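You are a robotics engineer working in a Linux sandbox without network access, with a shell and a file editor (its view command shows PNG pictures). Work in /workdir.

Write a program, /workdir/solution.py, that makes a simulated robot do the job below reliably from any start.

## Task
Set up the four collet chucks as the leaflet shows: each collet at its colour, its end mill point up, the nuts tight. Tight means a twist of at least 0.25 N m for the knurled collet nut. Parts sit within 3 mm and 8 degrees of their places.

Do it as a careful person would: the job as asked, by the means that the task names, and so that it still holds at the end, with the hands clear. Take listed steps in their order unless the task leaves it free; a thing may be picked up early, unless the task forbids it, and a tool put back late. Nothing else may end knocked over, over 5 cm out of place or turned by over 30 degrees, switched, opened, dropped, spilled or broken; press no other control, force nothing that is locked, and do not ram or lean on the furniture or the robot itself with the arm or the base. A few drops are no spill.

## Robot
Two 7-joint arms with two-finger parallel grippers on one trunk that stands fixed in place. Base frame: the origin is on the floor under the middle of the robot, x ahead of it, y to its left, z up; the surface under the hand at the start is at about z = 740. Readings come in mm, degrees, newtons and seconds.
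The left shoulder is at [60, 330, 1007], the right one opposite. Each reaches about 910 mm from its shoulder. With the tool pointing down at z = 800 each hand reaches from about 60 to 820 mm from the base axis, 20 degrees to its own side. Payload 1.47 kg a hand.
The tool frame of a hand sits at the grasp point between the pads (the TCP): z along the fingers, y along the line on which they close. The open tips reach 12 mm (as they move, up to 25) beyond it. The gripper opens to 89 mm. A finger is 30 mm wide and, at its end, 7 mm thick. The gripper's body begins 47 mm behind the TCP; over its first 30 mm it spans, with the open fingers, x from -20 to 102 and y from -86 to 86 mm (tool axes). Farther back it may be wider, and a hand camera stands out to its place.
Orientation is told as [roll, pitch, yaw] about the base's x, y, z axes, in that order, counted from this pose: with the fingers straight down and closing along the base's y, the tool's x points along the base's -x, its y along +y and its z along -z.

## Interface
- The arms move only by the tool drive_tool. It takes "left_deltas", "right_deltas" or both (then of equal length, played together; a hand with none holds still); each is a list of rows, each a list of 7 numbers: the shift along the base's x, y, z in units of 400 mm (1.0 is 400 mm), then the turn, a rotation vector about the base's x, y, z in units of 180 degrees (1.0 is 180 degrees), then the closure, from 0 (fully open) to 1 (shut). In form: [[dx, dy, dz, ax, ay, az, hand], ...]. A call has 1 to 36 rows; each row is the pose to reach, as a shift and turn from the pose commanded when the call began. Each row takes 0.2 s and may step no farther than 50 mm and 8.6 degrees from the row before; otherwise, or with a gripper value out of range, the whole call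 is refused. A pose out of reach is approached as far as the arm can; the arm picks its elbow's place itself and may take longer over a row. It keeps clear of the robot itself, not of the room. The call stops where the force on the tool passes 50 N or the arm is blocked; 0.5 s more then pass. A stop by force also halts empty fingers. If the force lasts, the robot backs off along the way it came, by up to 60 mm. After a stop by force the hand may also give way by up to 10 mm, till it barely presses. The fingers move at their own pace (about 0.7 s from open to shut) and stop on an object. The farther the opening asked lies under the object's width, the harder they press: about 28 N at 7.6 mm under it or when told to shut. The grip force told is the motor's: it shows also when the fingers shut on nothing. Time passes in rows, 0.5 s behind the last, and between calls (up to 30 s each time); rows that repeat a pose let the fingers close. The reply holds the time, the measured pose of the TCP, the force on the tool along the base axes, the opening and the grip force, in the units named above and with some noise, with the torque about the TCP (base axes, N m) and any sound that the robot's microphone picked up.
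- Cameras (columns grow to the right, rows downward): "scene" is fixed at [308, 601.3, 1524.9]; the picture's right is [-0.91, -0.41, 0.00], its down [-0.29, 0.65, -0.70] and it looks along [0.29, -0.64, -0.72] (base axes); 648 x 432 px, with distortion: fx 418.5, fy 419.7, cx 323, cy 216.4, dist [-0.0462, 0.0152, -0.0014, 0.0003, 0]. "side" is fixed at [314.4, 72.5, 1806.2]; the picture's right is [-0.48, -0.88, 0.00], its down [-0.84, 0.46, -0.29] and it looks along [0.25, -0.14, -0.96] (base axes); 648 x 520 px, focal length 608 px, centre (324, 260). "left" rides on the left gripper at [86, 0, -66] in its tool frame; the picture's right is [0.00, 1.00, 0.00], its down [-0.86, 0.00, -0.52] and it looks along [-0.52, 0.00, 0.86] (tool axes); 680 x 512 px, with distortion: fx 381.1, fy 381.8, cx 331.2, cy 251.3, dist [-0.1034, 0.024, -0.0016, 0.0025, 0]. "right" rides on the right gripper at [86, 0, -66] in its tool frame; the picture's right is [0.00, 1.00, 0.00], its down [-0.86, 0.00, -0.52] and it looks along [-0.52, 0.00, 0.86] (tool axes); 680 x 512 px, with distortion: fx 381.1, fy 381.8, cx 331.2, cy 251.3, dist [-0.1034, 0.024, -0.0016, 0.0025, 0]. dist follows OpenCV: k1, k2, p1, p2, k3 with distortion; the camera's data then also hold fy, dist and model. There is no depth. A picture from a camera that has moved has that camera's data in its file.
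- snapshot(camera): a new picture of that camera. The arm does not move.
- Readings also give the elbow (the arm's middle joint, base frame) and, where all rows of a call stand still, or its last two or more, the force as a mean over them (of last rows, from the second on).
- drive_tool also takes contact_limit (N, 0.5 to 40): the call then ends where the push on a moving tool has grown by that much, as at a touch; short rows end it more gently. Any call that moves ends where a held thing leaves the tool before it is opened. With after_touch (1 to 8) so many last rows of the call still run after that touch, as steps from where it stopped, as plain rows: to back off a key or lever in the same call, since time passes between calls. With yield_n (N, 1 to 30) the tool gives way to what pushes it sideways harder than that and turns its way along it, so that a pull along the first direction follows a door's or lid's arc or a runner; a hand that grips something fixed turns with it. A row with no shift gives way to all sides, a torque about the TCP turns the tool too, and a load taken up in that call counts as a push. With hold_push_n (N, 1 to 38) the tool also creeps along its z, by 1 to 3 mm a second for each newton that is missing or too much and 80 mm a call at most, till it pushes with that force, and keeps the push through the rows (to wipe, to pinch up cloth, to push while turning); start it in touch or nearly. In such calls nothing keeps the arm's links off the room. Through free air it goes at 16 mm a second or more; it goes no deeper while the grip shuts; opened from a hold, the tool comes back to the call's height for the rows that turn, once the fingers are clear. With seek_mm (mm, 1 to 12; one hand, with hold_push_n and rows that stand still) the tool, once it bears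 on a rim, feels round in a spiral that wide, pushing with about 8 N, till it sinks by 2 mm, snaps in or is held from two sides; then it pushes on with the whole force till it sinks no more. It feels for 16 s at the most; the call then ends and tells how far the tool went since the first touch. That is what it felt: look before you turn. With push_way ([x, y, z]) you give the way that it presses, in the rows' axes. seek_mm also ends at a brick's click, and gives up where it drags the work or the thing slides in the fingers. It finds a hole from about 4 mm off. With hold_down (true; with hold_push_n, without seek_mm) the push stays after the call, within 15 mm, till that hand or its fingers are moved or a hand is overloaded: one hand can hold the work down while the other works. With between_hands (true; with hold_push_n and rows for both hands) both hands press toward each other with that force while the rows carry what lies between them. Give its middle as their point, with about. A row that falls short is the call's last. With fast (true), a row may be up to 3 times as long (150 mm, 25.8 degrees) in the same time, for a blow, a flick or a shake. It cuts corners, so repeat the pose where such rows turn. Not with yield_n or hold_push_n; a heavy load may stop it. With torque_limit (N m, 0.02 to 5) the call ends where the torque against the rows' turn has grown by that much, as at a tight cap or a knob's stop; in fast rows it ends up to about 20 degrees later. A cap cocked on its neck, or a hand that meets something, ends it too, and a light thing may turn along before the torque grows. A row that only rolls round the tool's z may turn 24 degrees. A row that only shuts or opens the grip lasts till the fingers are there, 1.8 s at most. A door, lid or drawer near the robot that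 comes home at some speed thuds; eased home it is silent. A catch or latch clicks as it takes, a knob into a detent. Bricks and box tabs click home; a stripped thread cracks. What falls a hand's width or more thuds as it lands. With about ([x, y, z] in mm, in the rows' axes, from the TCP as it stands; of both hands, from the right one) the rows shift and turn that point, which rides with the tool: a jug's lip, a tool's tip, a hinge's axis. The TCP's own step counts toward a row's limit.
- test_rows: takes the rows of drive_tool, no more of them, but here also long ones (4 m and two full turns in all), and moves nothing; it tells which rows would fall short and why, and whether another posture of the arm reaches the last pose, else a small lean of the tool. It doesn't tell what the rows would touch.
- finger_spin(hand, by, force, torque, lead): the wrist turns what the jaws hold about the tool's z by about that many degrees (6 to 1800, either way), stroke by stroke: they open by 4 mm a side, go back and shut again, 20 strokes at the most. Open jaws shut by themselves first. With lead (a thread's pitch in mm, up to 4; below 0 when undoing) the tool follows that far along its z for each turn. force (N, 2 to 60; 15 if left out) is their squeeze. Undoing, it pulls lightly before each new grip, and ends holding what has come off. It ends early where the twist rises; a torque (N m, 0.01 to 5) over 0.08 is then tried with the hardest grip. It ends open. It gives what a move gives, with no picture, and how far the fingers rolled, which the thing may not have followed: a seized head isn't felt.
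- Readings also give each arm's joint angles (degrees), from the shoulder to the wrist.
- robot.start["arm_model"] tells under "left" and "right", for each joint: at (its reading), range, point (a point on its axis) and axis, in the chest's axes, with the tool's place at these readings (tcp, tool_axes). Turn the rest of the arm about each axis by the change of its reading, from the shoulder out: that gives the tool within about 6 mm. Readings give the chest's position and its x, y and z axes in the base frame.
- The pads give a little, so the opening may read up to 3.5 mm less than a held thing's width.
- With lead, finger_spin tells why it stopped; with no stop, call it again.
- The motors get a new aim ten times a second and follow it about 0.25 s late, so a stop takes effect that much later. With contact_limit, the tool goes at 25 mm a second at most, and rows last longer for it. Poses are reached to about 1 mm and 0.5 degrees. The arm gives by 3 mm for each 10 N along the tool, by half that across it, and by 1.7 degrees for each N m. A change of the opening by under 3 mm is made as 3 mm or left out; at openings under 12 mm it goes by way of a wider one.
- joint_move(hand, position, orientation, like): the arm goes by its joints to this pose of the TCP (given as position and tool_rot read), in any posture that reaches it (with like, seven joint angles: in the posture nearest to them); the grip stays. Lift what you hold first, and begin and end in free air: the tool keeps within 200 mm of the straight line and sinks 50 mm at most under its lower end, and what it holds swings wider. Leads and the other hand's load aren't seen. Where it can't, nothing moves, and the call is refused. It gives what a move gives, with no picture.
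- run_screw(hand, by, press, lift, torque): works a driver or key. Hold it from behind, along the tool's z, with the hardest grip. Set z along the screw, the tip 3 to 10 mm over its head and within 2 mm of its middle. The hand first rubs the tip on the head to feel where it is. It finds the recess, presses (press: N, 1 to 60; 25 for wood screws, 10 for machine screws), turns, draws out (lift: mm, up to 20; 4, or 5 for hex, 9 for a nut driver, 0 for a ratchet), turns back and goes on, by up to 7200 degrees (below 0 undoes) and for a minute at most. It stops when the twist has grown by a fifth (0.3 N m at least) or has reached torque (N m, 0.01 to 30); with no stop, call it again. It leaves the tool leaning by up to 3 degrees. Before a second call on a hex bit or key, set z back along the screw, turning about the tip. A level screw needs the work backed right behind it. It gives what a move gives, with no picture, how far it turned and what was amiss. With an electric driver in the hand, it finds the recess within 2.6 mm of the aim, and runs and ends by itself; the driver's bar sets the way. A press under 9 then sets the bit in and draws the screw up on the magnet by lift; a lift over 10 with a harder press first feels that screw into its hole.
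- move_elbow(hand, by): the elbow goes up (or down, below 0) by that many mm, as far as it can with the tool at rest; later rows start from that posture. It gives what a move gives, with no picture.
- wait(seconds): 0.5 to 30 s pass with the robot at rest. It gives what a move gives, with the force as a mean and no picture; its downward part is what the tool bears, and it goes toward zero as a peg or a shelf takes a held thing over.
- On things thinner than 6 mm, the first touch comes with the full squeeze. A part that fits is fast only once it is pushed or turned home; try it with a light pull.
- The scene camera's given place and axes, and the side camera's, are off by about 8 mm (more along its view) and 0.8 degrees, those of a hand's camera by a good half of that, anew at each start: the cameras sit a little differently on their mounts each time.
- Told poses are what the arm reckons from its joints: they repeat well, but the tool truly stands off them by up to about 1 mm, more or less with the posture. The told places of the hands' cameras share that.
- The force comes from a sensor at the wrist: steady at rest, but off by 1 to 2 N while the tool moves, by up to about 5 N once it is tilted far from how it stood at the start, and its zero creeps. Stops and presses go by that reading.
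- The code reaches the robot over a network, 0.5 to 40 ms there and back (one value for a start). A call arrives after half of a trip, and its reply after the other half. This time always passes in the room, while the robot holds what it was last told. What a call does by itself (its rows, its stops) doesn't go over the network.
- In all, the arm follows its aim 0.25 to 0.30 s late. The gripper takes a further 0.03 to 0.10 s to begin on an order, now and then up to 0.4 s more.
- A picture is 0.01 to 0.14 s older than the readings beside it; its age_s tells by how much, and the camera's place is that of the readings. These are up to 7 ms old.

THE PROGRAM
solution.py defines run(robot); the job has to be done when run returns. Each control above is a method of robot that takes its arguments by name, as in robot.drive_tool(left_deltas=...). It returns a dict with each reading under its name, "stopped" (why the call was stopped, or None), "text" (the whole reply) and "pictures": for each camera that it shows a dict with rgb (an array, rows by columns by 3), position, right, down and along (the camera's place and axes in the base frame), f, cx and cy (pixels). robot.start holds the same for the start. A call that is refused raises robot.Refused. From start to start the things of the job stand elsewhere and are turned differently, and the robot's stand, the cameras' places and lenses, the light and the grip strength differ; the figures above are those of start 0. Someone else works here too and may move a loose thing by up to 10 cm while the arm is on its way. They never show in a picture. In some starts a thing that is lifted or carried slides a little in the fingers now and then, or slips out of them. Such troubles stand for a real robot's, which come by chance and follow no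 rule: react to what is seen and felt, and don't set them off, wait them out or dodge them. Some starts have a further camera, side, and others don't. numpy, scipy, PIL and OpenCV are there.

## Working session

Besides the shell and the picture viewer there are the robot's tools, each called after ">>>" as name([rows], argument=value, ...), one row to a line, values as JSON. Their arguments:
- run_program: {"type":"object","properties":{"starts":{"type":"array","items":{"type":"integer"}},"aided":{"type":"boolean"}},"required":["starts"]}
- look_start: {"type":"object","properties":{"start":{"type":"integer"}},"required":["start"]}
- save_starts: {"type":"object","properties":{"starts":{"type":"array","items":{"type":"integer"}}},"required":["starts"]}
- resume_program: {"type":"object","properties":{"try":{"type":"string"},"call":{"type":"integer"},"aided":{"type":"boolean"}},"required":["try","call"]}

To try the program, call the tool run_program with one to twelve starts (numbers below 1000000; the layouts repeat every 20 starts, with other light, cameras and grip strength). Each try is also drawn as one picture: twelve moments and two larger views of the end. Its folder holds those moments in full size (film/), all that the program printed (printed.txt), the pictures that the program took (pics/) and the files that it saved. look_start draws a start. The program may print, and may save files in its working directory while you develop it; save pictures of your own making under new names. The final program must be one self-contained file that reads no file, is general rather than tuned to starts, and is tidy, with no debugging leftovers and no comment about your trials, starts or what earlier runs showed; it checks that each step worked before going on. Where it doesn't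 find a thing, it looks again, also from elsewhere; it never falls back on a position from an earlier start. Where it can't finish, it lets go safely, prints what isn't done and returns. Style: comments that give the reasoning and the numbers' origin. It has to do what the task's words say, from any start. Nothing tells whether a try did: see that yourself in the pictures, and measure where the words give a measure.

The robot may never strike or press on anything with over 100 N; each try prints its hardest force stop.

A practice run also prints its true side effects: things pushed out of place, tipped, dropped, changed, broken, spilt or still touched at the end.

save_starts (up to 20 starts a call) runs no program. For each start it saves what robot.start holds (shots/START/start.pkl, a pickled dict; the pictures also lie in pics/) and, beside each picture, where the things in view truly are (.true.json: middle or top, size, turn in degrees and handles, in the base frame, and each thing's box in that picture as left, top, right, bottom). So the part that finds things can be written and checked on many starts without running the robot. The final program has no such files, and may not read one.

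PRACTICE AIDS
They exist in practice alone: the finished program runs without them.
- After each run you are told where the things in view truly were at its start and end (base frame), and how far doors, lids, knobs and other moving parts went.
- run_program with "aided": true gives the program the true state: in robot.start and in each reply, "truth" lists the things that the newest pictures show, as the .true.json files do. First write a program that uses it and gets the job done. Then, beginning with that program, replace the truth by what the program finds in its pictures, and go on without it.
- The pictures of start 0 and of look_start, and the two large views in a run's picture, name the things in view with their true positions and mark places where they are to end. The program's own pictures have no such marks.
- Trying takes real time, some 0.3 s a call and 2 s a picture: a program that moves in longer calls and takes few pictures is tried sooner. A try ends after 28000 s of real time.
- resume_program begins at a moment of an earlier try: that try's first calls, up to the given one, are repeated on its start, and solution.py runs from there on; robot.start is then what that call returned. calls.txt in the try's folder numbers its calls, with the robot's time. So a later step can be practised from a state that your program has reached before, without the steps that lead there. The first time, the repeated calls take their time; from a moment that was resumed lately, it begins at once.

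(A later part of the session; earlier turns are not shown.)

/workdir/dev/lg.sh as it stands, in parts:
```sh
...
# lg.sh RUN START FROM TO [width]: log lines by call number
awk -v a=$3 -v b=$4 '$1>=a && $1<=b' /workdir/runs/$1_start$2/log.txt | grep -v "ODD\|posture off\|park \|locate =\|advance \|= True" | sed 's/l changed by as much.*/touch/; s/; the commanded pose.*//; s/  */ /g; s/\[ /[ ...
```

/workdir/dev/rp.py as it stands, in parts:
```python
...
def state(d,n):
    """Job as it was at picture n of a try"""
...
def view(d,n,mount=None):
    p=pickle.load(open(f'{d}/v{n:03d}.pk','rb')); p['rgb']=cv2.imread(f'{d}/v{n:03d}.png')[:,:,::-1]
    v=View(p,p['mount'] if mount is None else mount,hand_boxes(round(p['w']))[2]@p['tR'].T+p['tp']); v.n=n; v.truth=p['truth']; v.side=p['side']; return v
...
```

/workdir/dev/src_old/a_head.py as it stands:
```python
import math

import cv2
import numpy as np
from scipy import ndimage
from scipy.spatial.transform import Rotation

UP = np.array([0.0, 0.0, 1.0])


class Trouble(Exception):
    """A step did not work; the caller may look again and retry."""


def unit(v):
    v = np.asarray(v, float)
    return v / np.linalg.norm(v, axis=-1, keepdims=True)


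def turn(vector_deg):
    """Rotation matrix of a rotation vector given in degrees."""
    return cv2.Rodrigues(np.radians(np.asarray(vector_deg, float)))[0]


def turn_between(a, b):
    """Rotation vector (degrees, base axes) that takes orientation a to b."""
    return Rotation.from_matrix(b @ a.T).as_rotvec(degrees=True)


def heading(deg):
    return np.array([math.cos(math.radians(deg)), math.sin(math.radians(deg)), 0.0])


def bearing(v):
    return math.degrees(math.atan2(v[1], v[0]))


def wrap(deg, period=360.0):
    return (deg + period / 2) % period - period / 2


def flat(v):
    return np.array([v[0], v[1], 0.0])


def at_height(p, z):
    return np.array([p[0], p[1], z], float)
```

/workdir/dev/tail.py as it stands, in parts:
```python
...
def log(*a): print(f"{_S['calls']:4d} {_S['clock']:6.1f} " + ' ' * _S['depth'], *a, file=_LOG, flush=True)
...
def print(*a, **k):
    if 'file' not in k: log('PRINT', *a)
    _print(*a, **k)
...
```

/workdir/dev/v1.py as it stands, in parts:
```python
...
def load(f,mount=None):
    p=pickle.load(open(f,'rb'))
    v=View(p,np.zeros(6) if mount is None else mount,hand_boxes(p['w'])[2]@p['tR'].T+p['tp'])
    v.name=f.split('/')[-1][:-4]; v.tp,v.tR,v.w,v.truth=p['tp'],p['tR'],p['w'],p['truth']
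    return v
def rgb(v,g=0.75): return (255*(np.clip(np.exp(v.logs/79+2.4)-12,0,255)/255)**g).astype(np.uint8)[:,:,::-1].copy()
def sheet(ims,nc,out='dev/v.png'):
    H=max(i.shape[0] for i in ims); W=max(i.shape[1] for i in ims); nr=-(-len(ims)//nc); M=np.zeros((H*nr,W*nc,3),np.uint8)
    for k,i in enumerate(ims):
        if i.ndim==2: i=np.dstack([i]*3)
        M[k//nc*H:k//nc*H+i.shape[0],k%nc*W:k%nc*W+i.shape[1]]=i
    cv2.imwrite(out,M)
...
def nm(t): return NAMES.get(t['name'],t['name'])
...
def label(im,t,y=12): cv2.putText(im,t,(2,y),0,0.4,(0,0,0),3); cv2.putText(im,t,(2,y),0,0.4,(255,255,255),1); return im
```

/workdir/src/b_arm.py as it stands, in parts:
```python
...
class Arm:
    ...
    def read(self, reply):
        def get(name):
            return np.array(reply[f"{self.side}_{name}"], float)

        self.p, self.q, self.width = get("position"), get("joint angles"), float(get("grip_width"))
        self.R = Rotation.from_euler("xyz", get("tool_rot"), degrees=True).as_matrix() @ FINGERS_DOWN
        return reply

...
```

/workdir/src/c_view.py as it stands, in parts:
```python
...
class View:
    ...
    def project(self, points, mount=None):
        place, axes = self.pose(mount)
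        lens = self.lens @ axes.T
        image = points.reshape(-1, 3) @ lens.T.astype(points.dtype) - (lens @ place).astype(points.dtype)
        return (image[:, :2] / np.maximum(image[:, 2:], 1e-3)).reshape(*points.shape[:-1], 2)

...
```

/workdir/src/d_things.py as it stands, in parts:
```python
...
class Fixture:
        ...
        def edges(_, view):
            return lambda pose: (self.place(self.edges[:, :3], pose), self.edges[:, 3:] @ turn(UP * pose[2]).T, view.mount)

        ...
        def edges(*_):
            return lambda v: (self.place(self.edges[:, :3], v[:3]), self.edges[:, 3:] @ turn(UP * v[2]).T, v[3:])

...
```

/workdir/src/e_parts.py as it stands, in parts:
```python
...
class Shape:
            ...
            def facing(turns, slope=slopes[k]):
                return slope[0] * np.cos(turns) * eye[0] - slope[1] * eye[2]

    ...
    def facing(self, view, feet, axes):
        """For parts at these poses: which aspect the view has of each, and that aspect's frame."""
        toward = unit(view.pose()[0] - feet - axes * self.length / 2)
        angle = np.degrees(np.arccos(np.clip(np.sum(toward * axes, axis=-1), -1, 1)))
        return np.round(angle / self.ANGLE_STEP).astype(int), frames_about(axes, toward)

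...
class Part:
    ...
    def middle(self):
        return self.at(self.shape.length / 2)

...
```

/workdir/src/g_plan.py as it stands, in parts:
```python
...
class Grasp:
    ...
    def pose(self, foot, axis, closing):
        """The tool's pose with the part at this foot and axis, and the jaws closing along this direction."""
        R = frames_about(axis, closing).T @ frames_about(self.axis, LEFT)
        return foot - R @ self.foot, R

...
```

```bash
cd /workdir && awk '/advance chuck 3/{f=1} /advance collet 1/{f=0} f' runs/016_start12/log.txt | grep -v "ODD\|posture off\|locate =\|advance \|= True" | sed 's/l changed by as much.*/touch/; s/; the commanded pose.*//; s/  */ /g; s/\[ /[/g; s/= None //' | cut -c1-200 | awk '!s[$0]++' | head -48
```

```text
 134 205.1 inspect <chuck [506.2 314.5 761.6] t90 s0.40>
 142 216.8 take_stock <nut [553.4 -285.5 767. ] t0 s0.84> <nut [569.9 -210.6 767. ] t0 s0.80> <yellow collet [769.9 -369.7 757. ] t0 s0.80> <nut [511.8 -363.9 751. ] t0 s0.77> <chuck [506.3 315.3 762.
 142 216.8 plan <chuck [506.3 315.3 762.2] t91 s0.49!> 3
 142 216.8 = (right [c2.8 [461.9 302.6 778.4] z[7 2 -7] q[63 50 0 78 -65 36 -83]] G(chuck foot[-57.2 0. 81.2] ax[40.5 -0. -40.5] o52)) cpu2.2
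 142 216.8 take right [c2.8 [461.9 302.6 778.4] z[7 2 -7] q[63 50 0 78 -65 36 -83]] G(chuck foot[-57.2 0. 81.2] ax[40.5 -0. -40.5] o52)
 142 216.8 park left
 146 226.1 REFUSED joint_move it found no way there; nothing moved {'hand': 'right', 'position': [np.float64(461.9292013139737), np.float64(302.6167320827207), np.float64(828.4654314874884)], 'orienta
 148 228.3 REFUSED joint_move it found no way there; nothing moved {'hand': 'right', 'position': [np.float64(461.911250017575), np.float64(302.62111201041523), np.float64(878.4324610462697)], 'orienta
 151 231.9 confirm 0.39 [-0.7 -1.9 0. ] err[-0.4 -1.6 -0.8] T90
 154 236.4 close_on w31.6 off[-0.1 0.1 -0.2] 
 156 239.1 put_in right 3
 158 241.2 REFUSED joint_move it found no way there; nothing moved {'hand': 'right', 'position': [np.float64(591.9347208808858), np.float64(183.8269442644397), np.float64(909.9584862442493)], 'orienta
 159 242.6 PRINT chuck for the blue socket: the right hand didn't arrive: out of reach; looking again
 159 242.6 set_down right
 160 242.6 REFUSED joint_move it found no way there; nothing moved {'hand': 'right', 'position': [np.float64(373.65839945658377), np.float64(174.6634483822288), np.float64(872.479116628715)], 'orienta
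 161 242.6 REFUSED joint_move it found no way there; nothing moved {'hand': 'right', 'position': [np.float64(372.8524045018912), np.float64(163.67819784657922), np.float64(865.3651164074801)], 'orient
 162 242.6 REFUSED joint_move it found no way there; nothing moved {'hand': 'right', 'position': [np.float64(372.8524045018912), np.float64(163.67819784657922), np.float64(865.3651164074801)], 'orient
 162 242.6 PRINT chuck for the blue socket: the right arm finds no clear way; looking again
 162 242.6 set_down right
 163 242.6 REFUSED joint_move it found no way there; nothing moved {'hand': 'right', 'position': [np.float64(373.65839945658377), np.float64(174.6634483822288), np.float64(872.479116628715)], 'orienta
 164 242.6 REFUSED joint_move it found no way there; nothing moved {'hand': 'right', 'position': [np.float64(372.8524045018912), np.float64(163.67819784657922), np.float64(865.3651164074801)], 'orient
 165 242.6 REFUSED joint_move it found no way there; nothing moved {'hand': 'right', 'position': [np.float64(372.8524045018912), np.float64(163.67819784657922), np.float64(865.3651164074801)], 'orient
 165 242.6 PRINT chuck for the blue socket: the right arm finds no clear way; looking again
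 165 242.6 set_down right
 166 242.6 REFUSED joint_move it found no way there; nothing moved {'hand': 'right', 'position': [np.float64(373.65839945658377), np.float64(174.6634483822288), np.float64(872.479116628715)], 'orienta
 167 242.6 REFUSED joint_move it found no way there; nothing moved {'hand': 'right', 'position': [np.float64(372.8524045018912), np.float64(163.67819784657922), np.float64(865.3651164074801)], 'orient
 168 242.6 REFUSED joint_move it found no way there; nothing moved {'hand': 'right', 'position': [np.float64(372.8524045018912), np.float64(163.67819784657922), np.float64(865.3651164074801)], 'orient
 168 242.6 PRINT chuck for the blue socket: the right arm finds no clear way; looking again
 168 242.6 set_down right
 169 242.6 REFUSED joint_move it found no way there; nothing moved {'hand': 'right', 'position': [np.float64(373.65839945658377), np.float64(174.6634483822288), np.float64(872.479116628715)], 'orienta
 170 242.6 REFUSED joint_move it found no way there; nothing moved {'hand': 'right', 'position': [np.float64(372.8524045018912), np.float64(163.67819784657922), np.float64(865.3651164074801)], 'orient
 171 242.6 REFUSED joint_move it found no way there; nothing moved {'hand': 'right', 'position': [np.float64(372.8524045018912), np.float64(163.67819784657922), np.float64(865.3651164074801)], 'orient
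 171 242.6 PRINT chuck for the blue socket: the right arm finds no clear way; looking again
 171 242.6 set_down right
 172 242.6 REFUSED joint_move it found no way there; nothing moved {'hand': 'right', 'position': [np.float64(373.65839945658377), np.float64(174.6634483822288), np.float64(872.479116628715)], 'orienta
 173 242.6 REFUSED joint_move it found no way there; nothing moved {'hand': 'right', 'position': [np.float64(372.8524045018912), np.float64(163.67819784657922), np.float64(865.3651164074801)], 'orient
 174 242.6 REFUSED joint_move it found no way there; nothing moved {'hand': 'right', 'position': [np.float64(372.8524045018912), np.float64(163.67819784657922), np.float64(865.3651164074801)], 'orient
 174 242.6 PRINT chuck for the blue socket: the right arm finds no clear way; looking again
 174 242.6 set_down right
 175 242.6 REFUSED joint_move it found no way there; nothing moved {'hand': 'right', 'position': [np.float64(373.65839945658377), np.float64(174.6634483822288), np.float64(872.479116628715)], 'orienta
 176 242.6 REFUSED joint_move it found no way there; nothing moved {'hand': 'right', 'position': [np.float64(372.8524045018912), np.float64(163.67819784657922), np.float64(865.3651164074801)], 'orient
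 177 242.6 REFUSED joint_move it found no way there; nothing moved {'hand': 'right', 'position': [np.float64(372.8524045018912), np.float64(163.67819784657922), np.float64(865.3651164074801)], 'orient
 177 242.6 PRINT chuck for the blue socket: the right arm finds no clear way; looking again
 177 242.6 set_down right
 178 242.6 REFUSED joint_move it found no way there; nothing moved {'hand': 'right', 'position': [np.float64(373.65839945658377), np.float64(174.6634483822288), np.float64(872.479116628715)], 'orienta
 179 242.6 REFUSED joint_move it found no way there; nothing moved {'hand': 'right', 'position': [np.float64(372.8524045018912), np.float64(163.67819784657922), np.float64(865.3651164074801)], 'orient
 180 242.6 REFUSED joint_move it found no way there; nothing moved {'hand': 'right', 'position': [np.float64(372.8524045018912), np.float64(163.67819784657922), np.float64(865.3651164074801)], 'orient
 180 242.6 PRINT collet for the red socket: the right arm finds no clear way; looking again
```

```bash
cd /workdir && cat > dev/lg.sh <<'EOF'
#!/bin/bash
# lg.sh RUN START FROM TO [width]: log lines by call number
awk -v a=$3 -v b=$4 '$1>=a && $1<=b' /workdir/runs/$1_start$2/log.txt | grep -v "ODD\|posture off\|park \|locate =\|advance \|= True\| take \|bring_block\|put_in\|survey" | sed 's/l changed by as much.*/touch/; s/; the commanded pose.*//; s/ {.hand.*//; s/  */ /g; s/\[ /[/g; s/= None //; s/\. / /g; s/\.\]/]/g' | cut -d' ' -f2,4- | cut -c1-${5:-190}
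EOF
grep -n "PRINT" runs/016_start7/log.txt | cut -c1-100 | head -12; dev/lg.sh 016 7 265 400 260
```

```text
239: 211  334.4  PRINT collet for the green socket: the part slipped out of the right hand; looking 
268: 270  419.7  PRINT collet for the green socket: the right hand met something on its way in; look
293: 324  493.8  PRINT collet for the green socket: the right hand met something on its way in; look
318: 378  572.5  PRINT collet for the green socket: the right hand met something on its way in; look
345: 436  653.2  PRINT collet for the green socket: the right hand met something on its way in; look
372: 494  736.4  PRINT collet for the green socket: the right hand met something on its way in; look
397: 548  813.9  PRINT collet for the green socket: the right hand met something on its way in; look
509: 655  960.0  PRINT mill for the blue socket: the part slipped out of the right hand; looking aga
529: 708 1024.6  PRINT mill for the blue socket: no hand gets at the blue mill; looking again
553: 764 1102.7  PRINT mill for the blue socket: the right hand found 0.0 mm in place of 12.0; looki
569: 812 1163.6  PRINT mill for the blue socket: no hand gets at the blue mill; looking again
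589: 865 1229.1  PRINT mill for the blue socket: no hand gets at the blue mill; looking again
267 track = 0.85 tray[633.9 -329 89.6] 
267 confirm 0.63 [0.6 0.7 0 ] err[-0 0.2 0.7] T80
269 drive_tool {'contact_limit': 3.5} [608.2, -259.9, 792.5] F [0.3, 0.2, 0.3] M [-0.03, 0.04, 0.0] w 36.8 touch
270 PRINT collet for the green socket: the right hand met something on its way in; looking again
312 take_stock <nut [526.6 -366.4 759.8] t31 s0.83> <nut [579.9 -484.4 751 ] t0 s0.77> <green collet [627.7 -241.5 767.3] t81 s0.73> | weakest 0.53 missing {} cpu4.3
312 inspect <green collet [627.7 -241.5 767.3] t81 s0.73>
318 take_stock <nut [526.6 -366.4 759.8] t31 s0.83> <nut [579.9 -484.4 751 ] t0 s0.77> <green collet [627.4 -242.3 767.3] t78 s0.70> | weakest 0.53 missing {} 
318 plan <green collet [627.4 -242.3 767.3] t78 s0.70!> 2
318 = (right [c7.8 [607.9 -260.9 786.8] z[2 2 -10] q[5 18 0 121 24 29 121]] G(green collet foot[-34.4 0 35.3] ax[49.6 -0 -28.7] o45.4)) cpu2.4
321 track = 0.85 tray[633.7 -328.9 89.6] 
321 confirm 0.62 [0.4 0.7 0 ] err[0.3 0.6 0.3] T80
323 drive_tool {'contact_limit': 3.5} [607.3, -260.3, 800.2] F [0.2, -0.3, 0.6] M [0.0, 0.05, 0.01] w 45.5 touch
324 PRINT collet for the green socket: the right hand met something on its way in; looking again
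366 take_stock <nut [526.8 -366.6 759.7] t30 s0.80> <nut [580.1 -484.8 751 ] t0 s0.75> <green collet [627.6 -241.8 766.7] t80 s0.73> | weakest 0.53 missing {} cpu4.2
366 inspect <green collet [627.6 -241.8 766.7] t80 s0.73>
372 take_stock <nut [526.8 -366.6 759.7] t30 s0.80> <nut [580.1 -484.8 751 ] t0 s0.75> <green collet [627.1 -242.3 767.4] t77 s0.72> | weakest 0.53 missing {} 
372 plan <green collet [627.1 -242.3 767.4] t77 s0.72!> 2
372 = (right [c7.8 [607.8 -260.9 786.7] z[2 2 -10] q[5 18 0 121 23 29 122]] G(green collet foot[-34.5 0 35 ] ax[49.6 -0 -28.7] o45.4)) cpu2.4
375 track = 0.85 tray[633.9 -329.1 89.6] 
375 confirm 0.63 [0.9 1.5 0 ] err[0.3 0.4 0.4] T80
377 drive_tool {'contact_limit': 3.5} [608.3, -260.9, 793.8] F [-0.1, -0.1, 1.2] M [0.0, 0.07, 0.03] w 45.1 touch
378 PRINT collet for the green socket: the right hand met something on its way in; looking again
```

```bash
cd /workdir && cat >> dev/rp.py <<'EOF'
def at_call(d,c):
    "numbers of the pictures taken up to call c"
    return [n for n in range(len(glob.glob(d+'/v*.pk'))) if pickle.load(open(f'{d}/v{n:03d}.pk','rb'))['calls']<=c]
def overlay(d,n,B=None,s=1.0):
    v=view(d,n); B=B or state(d,n)[1]; im=rgb(v)
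    for p in B.parts:
        a,f=p.shape.facing(v,p.foot,p.axis); P=p.foot+p.shape.edges[a][:,:3]@f
        if (p.foot-v.pose()[0])@v.pose()[1][:,2]>20:
            for q in v.project(P): cv2.circle(im,(int(np.clip(q[0],-9,999)),int(np.clip(q[1],-9,999))),1,(0,255,255),-1)
    return label(cv2.resize(im[36:-36,36:-36],None,fx=s,fy=s,interpolation=cv2.INTER_AREA),str(n))
EOF
cat > /tmp/a.py <<'EOF'
exec(open('dev/rp.py').read())
d='runs/016_start7'; n=at_call(d,321)[-1]
sheet([overlay(d,k) for k in (n-1,n)],2)
J,B,a,p=state(d,n)
for q in B.parts:
    if q.socket is None: print(q.name,q.middle(),q.axis)
print([(nm(t),t['centre'],t['tilt']) for t in p['truth']])
EOF
python3 /tmp/a.py
```

```text
blue collet [ 636.91 -363.52  763.  ] [0. 0. 1.]
nut [ 571.23 -295.28  767.  ] [0. 0. 1.]
nut [ 570.61 -227.34  767.  ] [0. 0. 1.]
green mill [ 696.69 -431.73  782.  ] [0. 0. 1.]
yellow mill [ 696.68 -227.71  777.5 ] [0. 0. 1.]
red mill [ 696.56 -363.85  774.5 ] [0. 0. 1.]
blue mill [ 696.94 -295.61  787.5 ] [0. 0. 1.]
nut [ 526.58 -366.37  759.82] [-0.51  0.01  0.86]
nut [ 579.86 -484.39  751.  ] [0. 0. 1.]
green collet [ 627.36 -242.26  767.33] [-0.71 -0.68  0.21]
[('setting block', [601.0, 29.0, 774.0], 0), ('chuck', [681.0, 96.0, 806.0], 0), ('red collet', [681.0, 96.0, 850.0], 0), ('red mill', [697.0, -364.0, 774.0], 0), ('chuck', [520.0, -38.0, 806.0], 0), ('yellow collet', [628.0, 52.0, 850.0], 0), ('yellow mill', [697.0, -228.0, 777.0], 0), ('chuck', [627.0, 52.0, 806.0], 0), ('green collet', [627.0, -242.0, 767.0], 80), ('green mill', [697.0, -432.0, 782.0], 0), ('chuck', [574.0, 7.0, 806.0], 0), ('blue collet', [637.0, -364.0, 763.0], 0), ('blue mill', [697.0, -296.0, 787.0], 0), ('nut', [570.0, -228.0, 767.0], 0), ('nut', [571.0, -296.0, 767.0], 0), ('nut', [527.0, -367.0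, 760.0], 31)]
```

View /workdir/dev/v.png

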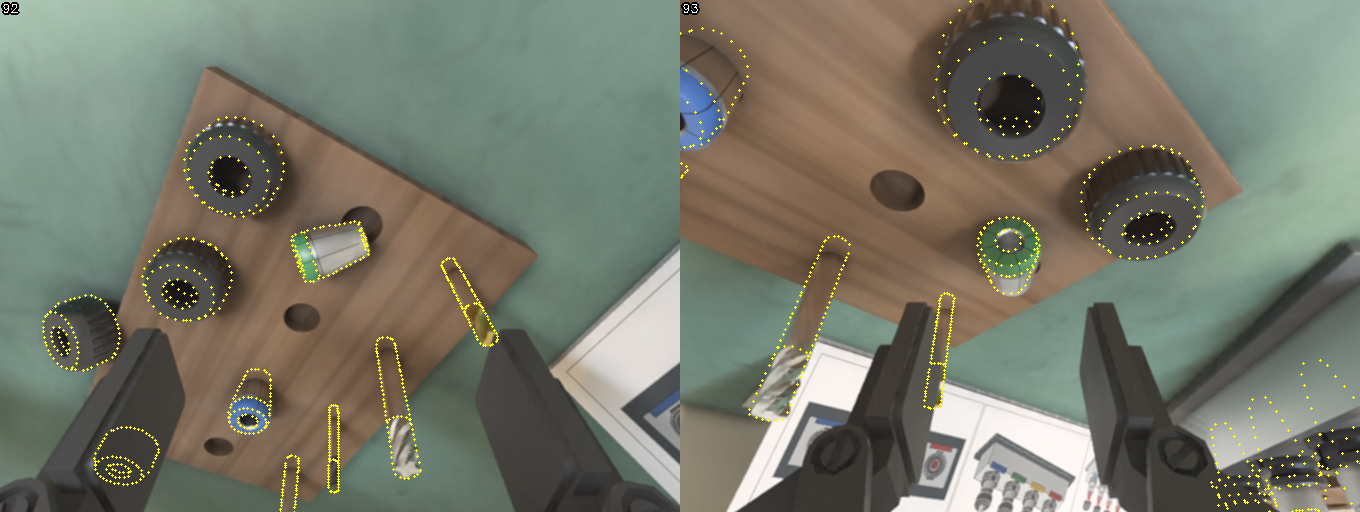

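```bash
cd /workdir && wc -l src/* && cat src/a_head.py src/b_arm.py
```

```text
   68 src/a_head.py
  165 src/b_arm.py
  158 src/c_view.py
  115 src/d_things.py
  234 src/e_parts.py
  260 src/f_bench.py
  311 src/g_plan.py
  498 src/h_job.py
 1809 total
import itertools
import math
from collections import Counter, namedtuple
from functools import lru_cache

import cv2
import numpy as np
from scipy import ndimage
from scipy.spatial.transform import Rotation

AHEAD, LEFT, UP = np.eye(3)


class Trouble(Exception):
    """A step did not work; the caller may look again and retry."""


class Misfit(Trouble):
    """The jaws shut on something other than what the pictures promised."""


def unit(v):
    v = np.asarray(v, float)
    return v / np.linalg.norm(v, axis=-1, keepdims=True)


def turn(vector_deg):
    """Rotation matrix of a rotation vector given in degrees."""
    return cv2.Rodrigues(np.radians(np.asarray(vector_deg, float)))[0]


def turn_between(a, b):
    """Rotation vector (degrees, base axes) that takes orientation a to b."""
    return np.degrees(cv2.Rodrigues(b @ a.T)[0].ravel())


def heading(deg):
    return np.array([math.cos(math.radians(deg)), math.sin(math.radians(deg)), 0.0])


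def bearing(v):
    return math.degrees(math.atan2(v[1], v[0]))


def wrap(deg, period=360.0):
    return (deg + period / 2) % period - period / 2


def flat(v):
    return np.array([v[0], v[1], 0.0])


def at_height(p, z):
    return np.array([p[0], p[1], z], float)


def ramp(x, low, high):
    return np.clip((x - low) / (high - low), 0, 1)


def box_corners(low, high):
    return np.array(list(itertools.product(*zip(low, high))), float)


def frames_about(axis, toward):
    """Rows: the direction across each axis that is nearest to toward, the other one across, and the axis."""
    first = unit(toward - np.sum(toward * axis, axis=-1, keepdims=True) * axis + 1e-7 * np.array([1, 2, 3]))
    return np.stack([first, np.cross(axis, first), axis], axis=-2)

# ---------------------------------------------------------------- the arms

FINGERS_DOWN = np.diag([-1.0, 1.0, -1.0])
FULL_OPENING = 89.0
CAMERA_PLACE = np.array([86.0, 0.0, -66.0])                                         # in the tool frame
CAMERA_AXES = np.array([[0, 1, 0], [-0.857, 0, -0.515], [-0.515, 0, 0.857]]).T      # right, down, along
LINK_RADIUS = 48.0


def tool_axes(yaw, lean=0.0):
    """Fingers down, turned by yaw; a lean above 0 lifts the camera's side."""
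    return turn(UP * yaw) @ turn(LEFT * lean) @ FINGERS_DOWN


def tip_reach(opening):
    """How far the tips stand beyond the TCP: 12 mm open, 25 mm at most, on a 55 mm link."""
    return math.sqrt(55.0 ** 2 - (opening / 2 - 9.0) ** 2) - 30.0


@lru_cache(maxsize=None)
def hand_boxes(opening):
    """The hand as boxes in its tool frame, measured in pictures of it: low corners, high corners, all corners."""
    tip, half = tip_reach(opening), opening / 2
    boxes = [((-26, -50, -150), (26, 50, -44)),      # palm
             ((-40, -40, -200), (40, 40, -75)),      # motor and wrist
             ((-58, -25, -118), (-30, 25, -80)),     # plug
             ((38, -22, -126), (110, 22, -62))]      # camera
    for low, high in (((-15, half, tip - 24), (15, half + 8, tip)),             # finger tip
                      ((-15, half, tip - 62), (15, half + 15, tip - 24)),       # finger
                      ((-19, half - 8, -85), (19, half + 42, tip - 58))):       # knuckle
        boxes += [(low, high), ((low[0], -high[1], low[2]), (high[0], -low[1], high[2]))]
    return *np.array(boxes).transpose(1, 0, 2), np.array([box_corners(*box) for box in boxes])


class Arm:
    def __init__(self, robot, side):
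        self.robot, self.side = robot, side
        model = robot.start["arm_model"][side]
        chest = np.array(robot.start["chest position"], float)
        self.model_angles, self.limits = np.array(model["at"], float), np.array(model["range"], float)
        self.points, self.axes = np.array(model["point"], float) + chest, unit(model["axis"])
        self.model_tcp = np.array(model["tcp"], float) + chest
        self.model_tool = Rotation.from_matrix(np.array(model["tool_axes"], float).T).as_matrix()
        self.shoulder = self.points[0]
        self.sense = float(np.sign(self.axes[0][2]))   # the two arms count their lengthwise joints opposite ways
        self.mount = np.zeros(6)                       # how far its camera sits off the told place: shift and turn
        self.grasp = None
        self.read(robot.start)
        self.aim_p, self.aim_R, self.opening = self.p, self.R, FULL_OPENING

    def read(self, reply):
        def get(name):
            return np.array(reply[f"{self.side}_{name}"], float)

        self.p, self.q, self.width = get("position"), get("joint angles"), float(get("grip_width"))
        self.R = Rotation.from_euler("xyz", get("tool_rot"), degrees=True).as_matrix() @ FINGERS_DOWN
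        return reply

    def forward(self, q):
        """TCP, tool axes, and each joint's point and axis at the joint angles q."""
        R, t = np.eye(3), np.zeros(3)
        points, axes = [], []
        for point, axis, change in zip(self.points, self.axes, q - self.model_angles):
            points.append(R @ point + t)
            axes.append(R @ axis)
            R = R @ turn(axis * change)
            t = points[-1] - R @ point
        return R @ self.model_tcp + t, R @ self.model_tool, np.array(points), np.array(axes)

    def links(self, q):
        """Middles of spheres round the elbow, which bulges to the right, the forearm and the wrist."""
        _, _, points, axes = self.forward(q)
        return np.array([points[3], points[3] - 90 * axes[3], (points[3] + points[5]) / 2,
                         points[5] - 57 * axes[5], points[5] + 22 * axes[5]])

    def posture(self, p, R, seed):
        """Joint angles for a pose, found from a seed whose third joint stays; None if they aren't well within range."""
        q, free = np.array(seed, float), [0, 1, 3, 4, 5, 6]
        for _ in range(20):
            at, axes_now, points, axes = self.forward(q)
            error = np.r_[p - at, 200 * np.radians(turn_between(axes_now, R))]   # 200 mm a radian weighs a turn like a shift
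            if np.linalg.norm(error) < 1.0:
                q = wrap(q)
                # The elbow is straight at 23 degrees, and the wrist's axes line up at 0.
                usable = np.all((q > self.limits[:, 0] + 8) & (q < self.limits[:, 1] - 8)) and q[3] > 40 and abs(q[5]) > 15
                return q if usable else None
            J = np.c_[np.cross(axes, at - points), 200 * axes][free].T
            step = np.degrees(np.linalg.solve(J.T @ J + 100 * np.eye(6), J.T @ error))
            q[free] += step * min(1.0, 40 / np.abs(step).max())
        return None

    def postures(self, p, R):
        """Postures for a pose: with the elbow straight up, then swung to either side."""
        # The wrist lies 247 mm behind the TCP and 76 mm off the tool's axis, 645 mm from the shoulder at the most.
        behind = p - 247 * R[:, 2] - self.shoulder
        along = behind @ R[:, 2]
        if math.hypot(along, math.sqrt(behind @ behind - along ** 2) - 76) > 645:
            return
        for swivel in (0, -30, 30, -60, 60):
            seed = np.array([self.sense * bearing(behind) - 0.8 * swivel, 15, swivel, 100, 0, 65, 0], float)
            start = self.forward(seed)[1]
            seed[6] = self.sense * turn_between(start, R) @ start[:, 2]
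            q = self.posture(p, R, seed)
            if q is not None:
                yield q

    def drive(self, poses, opening=None, **options):
        """Play (position, axes) poses as rows, keeping track of the commanded pose. Tells why it stopped, if it did."""
        if opening is not None:
            self.opening = opening
        for first in range(0, len(poses), 36):
            batch = poses[first:first + 36]
            rows = [[*((p - self.aim_p) / 400), *(turn_between(self.aim_R, R) / 180), 1 - self.opening / FULL_OPENING] for p, R in batch]
            stop = self.read(self.robot.drive_tool(**{f"{self.side}_deltas": rows}, **options))["stopped"]
            self.aim_p, self.aim_R = (self.p, self.R) if stop or "hold_push_n" in options else batch[-1]
            if stop:
                return self.mind(stop)
        return None

    def mind(self, stop):
        if stop and "left the tool" in stop:
            self.grasp = None
            raise Trouble(f"the part slipped out of the {self.side} hand")
        return stop

    def line(self, p=None, R=None, step=30.0, angle=8.0):
        """Poses along a straight line from the commanded pose."""
        shift = np.zeros(3) if p is None else p - self.aim_p
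        swing = np.zeros(3) if R is None else turn_between(self.aim_R, R)
        n = max(1, math.ceil(np.linalg.norm(shift) / step), math.ceil(np.linalg.norm(swing) / angle))
        return [(self.aim_p + shift * i / n, turn(swing * i / n) @ self.aim_R) for i in range(1, n + 1)]

    def move(self, p=None, R=None, opening=None, step=30.0):
        """A straight move through free air, which has to arrive."""
        stop = self.drive(self.line(p, R, step), opening)
        gap, twist = self.p - self.aim_p, turn_between(self.aim_R, self.R)
        # What is left between the measured and the commanded pose goes into the books; scatter counts only half.
        self.aim_p = self.aim_p + gap * (0.5 if np.linalg.norm(gap) < 1.5 else 1.0)
        self.aim_R = turn(twist * (0.5 if np.linalg.norm(twist) < 0.8 else 1.0)) @ self.aim_R
        if stop or np.linalg.norm(gap) > 12:
            raise Trouble(f"the {self.side} hand didn't arrive: {stop or 'out of reach'}")

    def feel(self, p, limit):
        """Go slowly toward p until something pushes back with the limit (N). True if something did."""
        return bool(self.drive(self.line(p, step=5.0), contact_limit=limit))

    def grip(self, opening):
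        self.drive([(self.aim_p, self.aim_R)], opening)

    def swing(self, q):
        """Go straight in joint angles, in stretches short enough for the tool to stay near a straight line."""
        count = math.ceil(max(np.abs(q - self.q)[:6].max(), 1) / 50)
        for like in np.linspace(self.q, q, count + 1)[1:]:
            p, R, _, _ = self.forward(like)
            orientation = Rotation.from_matrix(R @ FINGERS_DOWN).as_euler("xyz", degrees=True)
            stop = self.read(self.robot.joint_move(hand=self.side, position=list(p), orientation=list(orientation), like=list(like)))["stopped"]
            self.aim_p, self.aim_R = self.p, self.R
            if self.mind(stop):
                raise Trouble(f"the {self.side} arm was stopped: {stop}")

    def spin(self, **options):
        reply = self.read(self.robot.finger_spin(hand=self.side, **options))
        self.aim_p, self.aim_R, self.opening = self.p, self.R, min(self.width, FULL_OPENING)
        return reply
```

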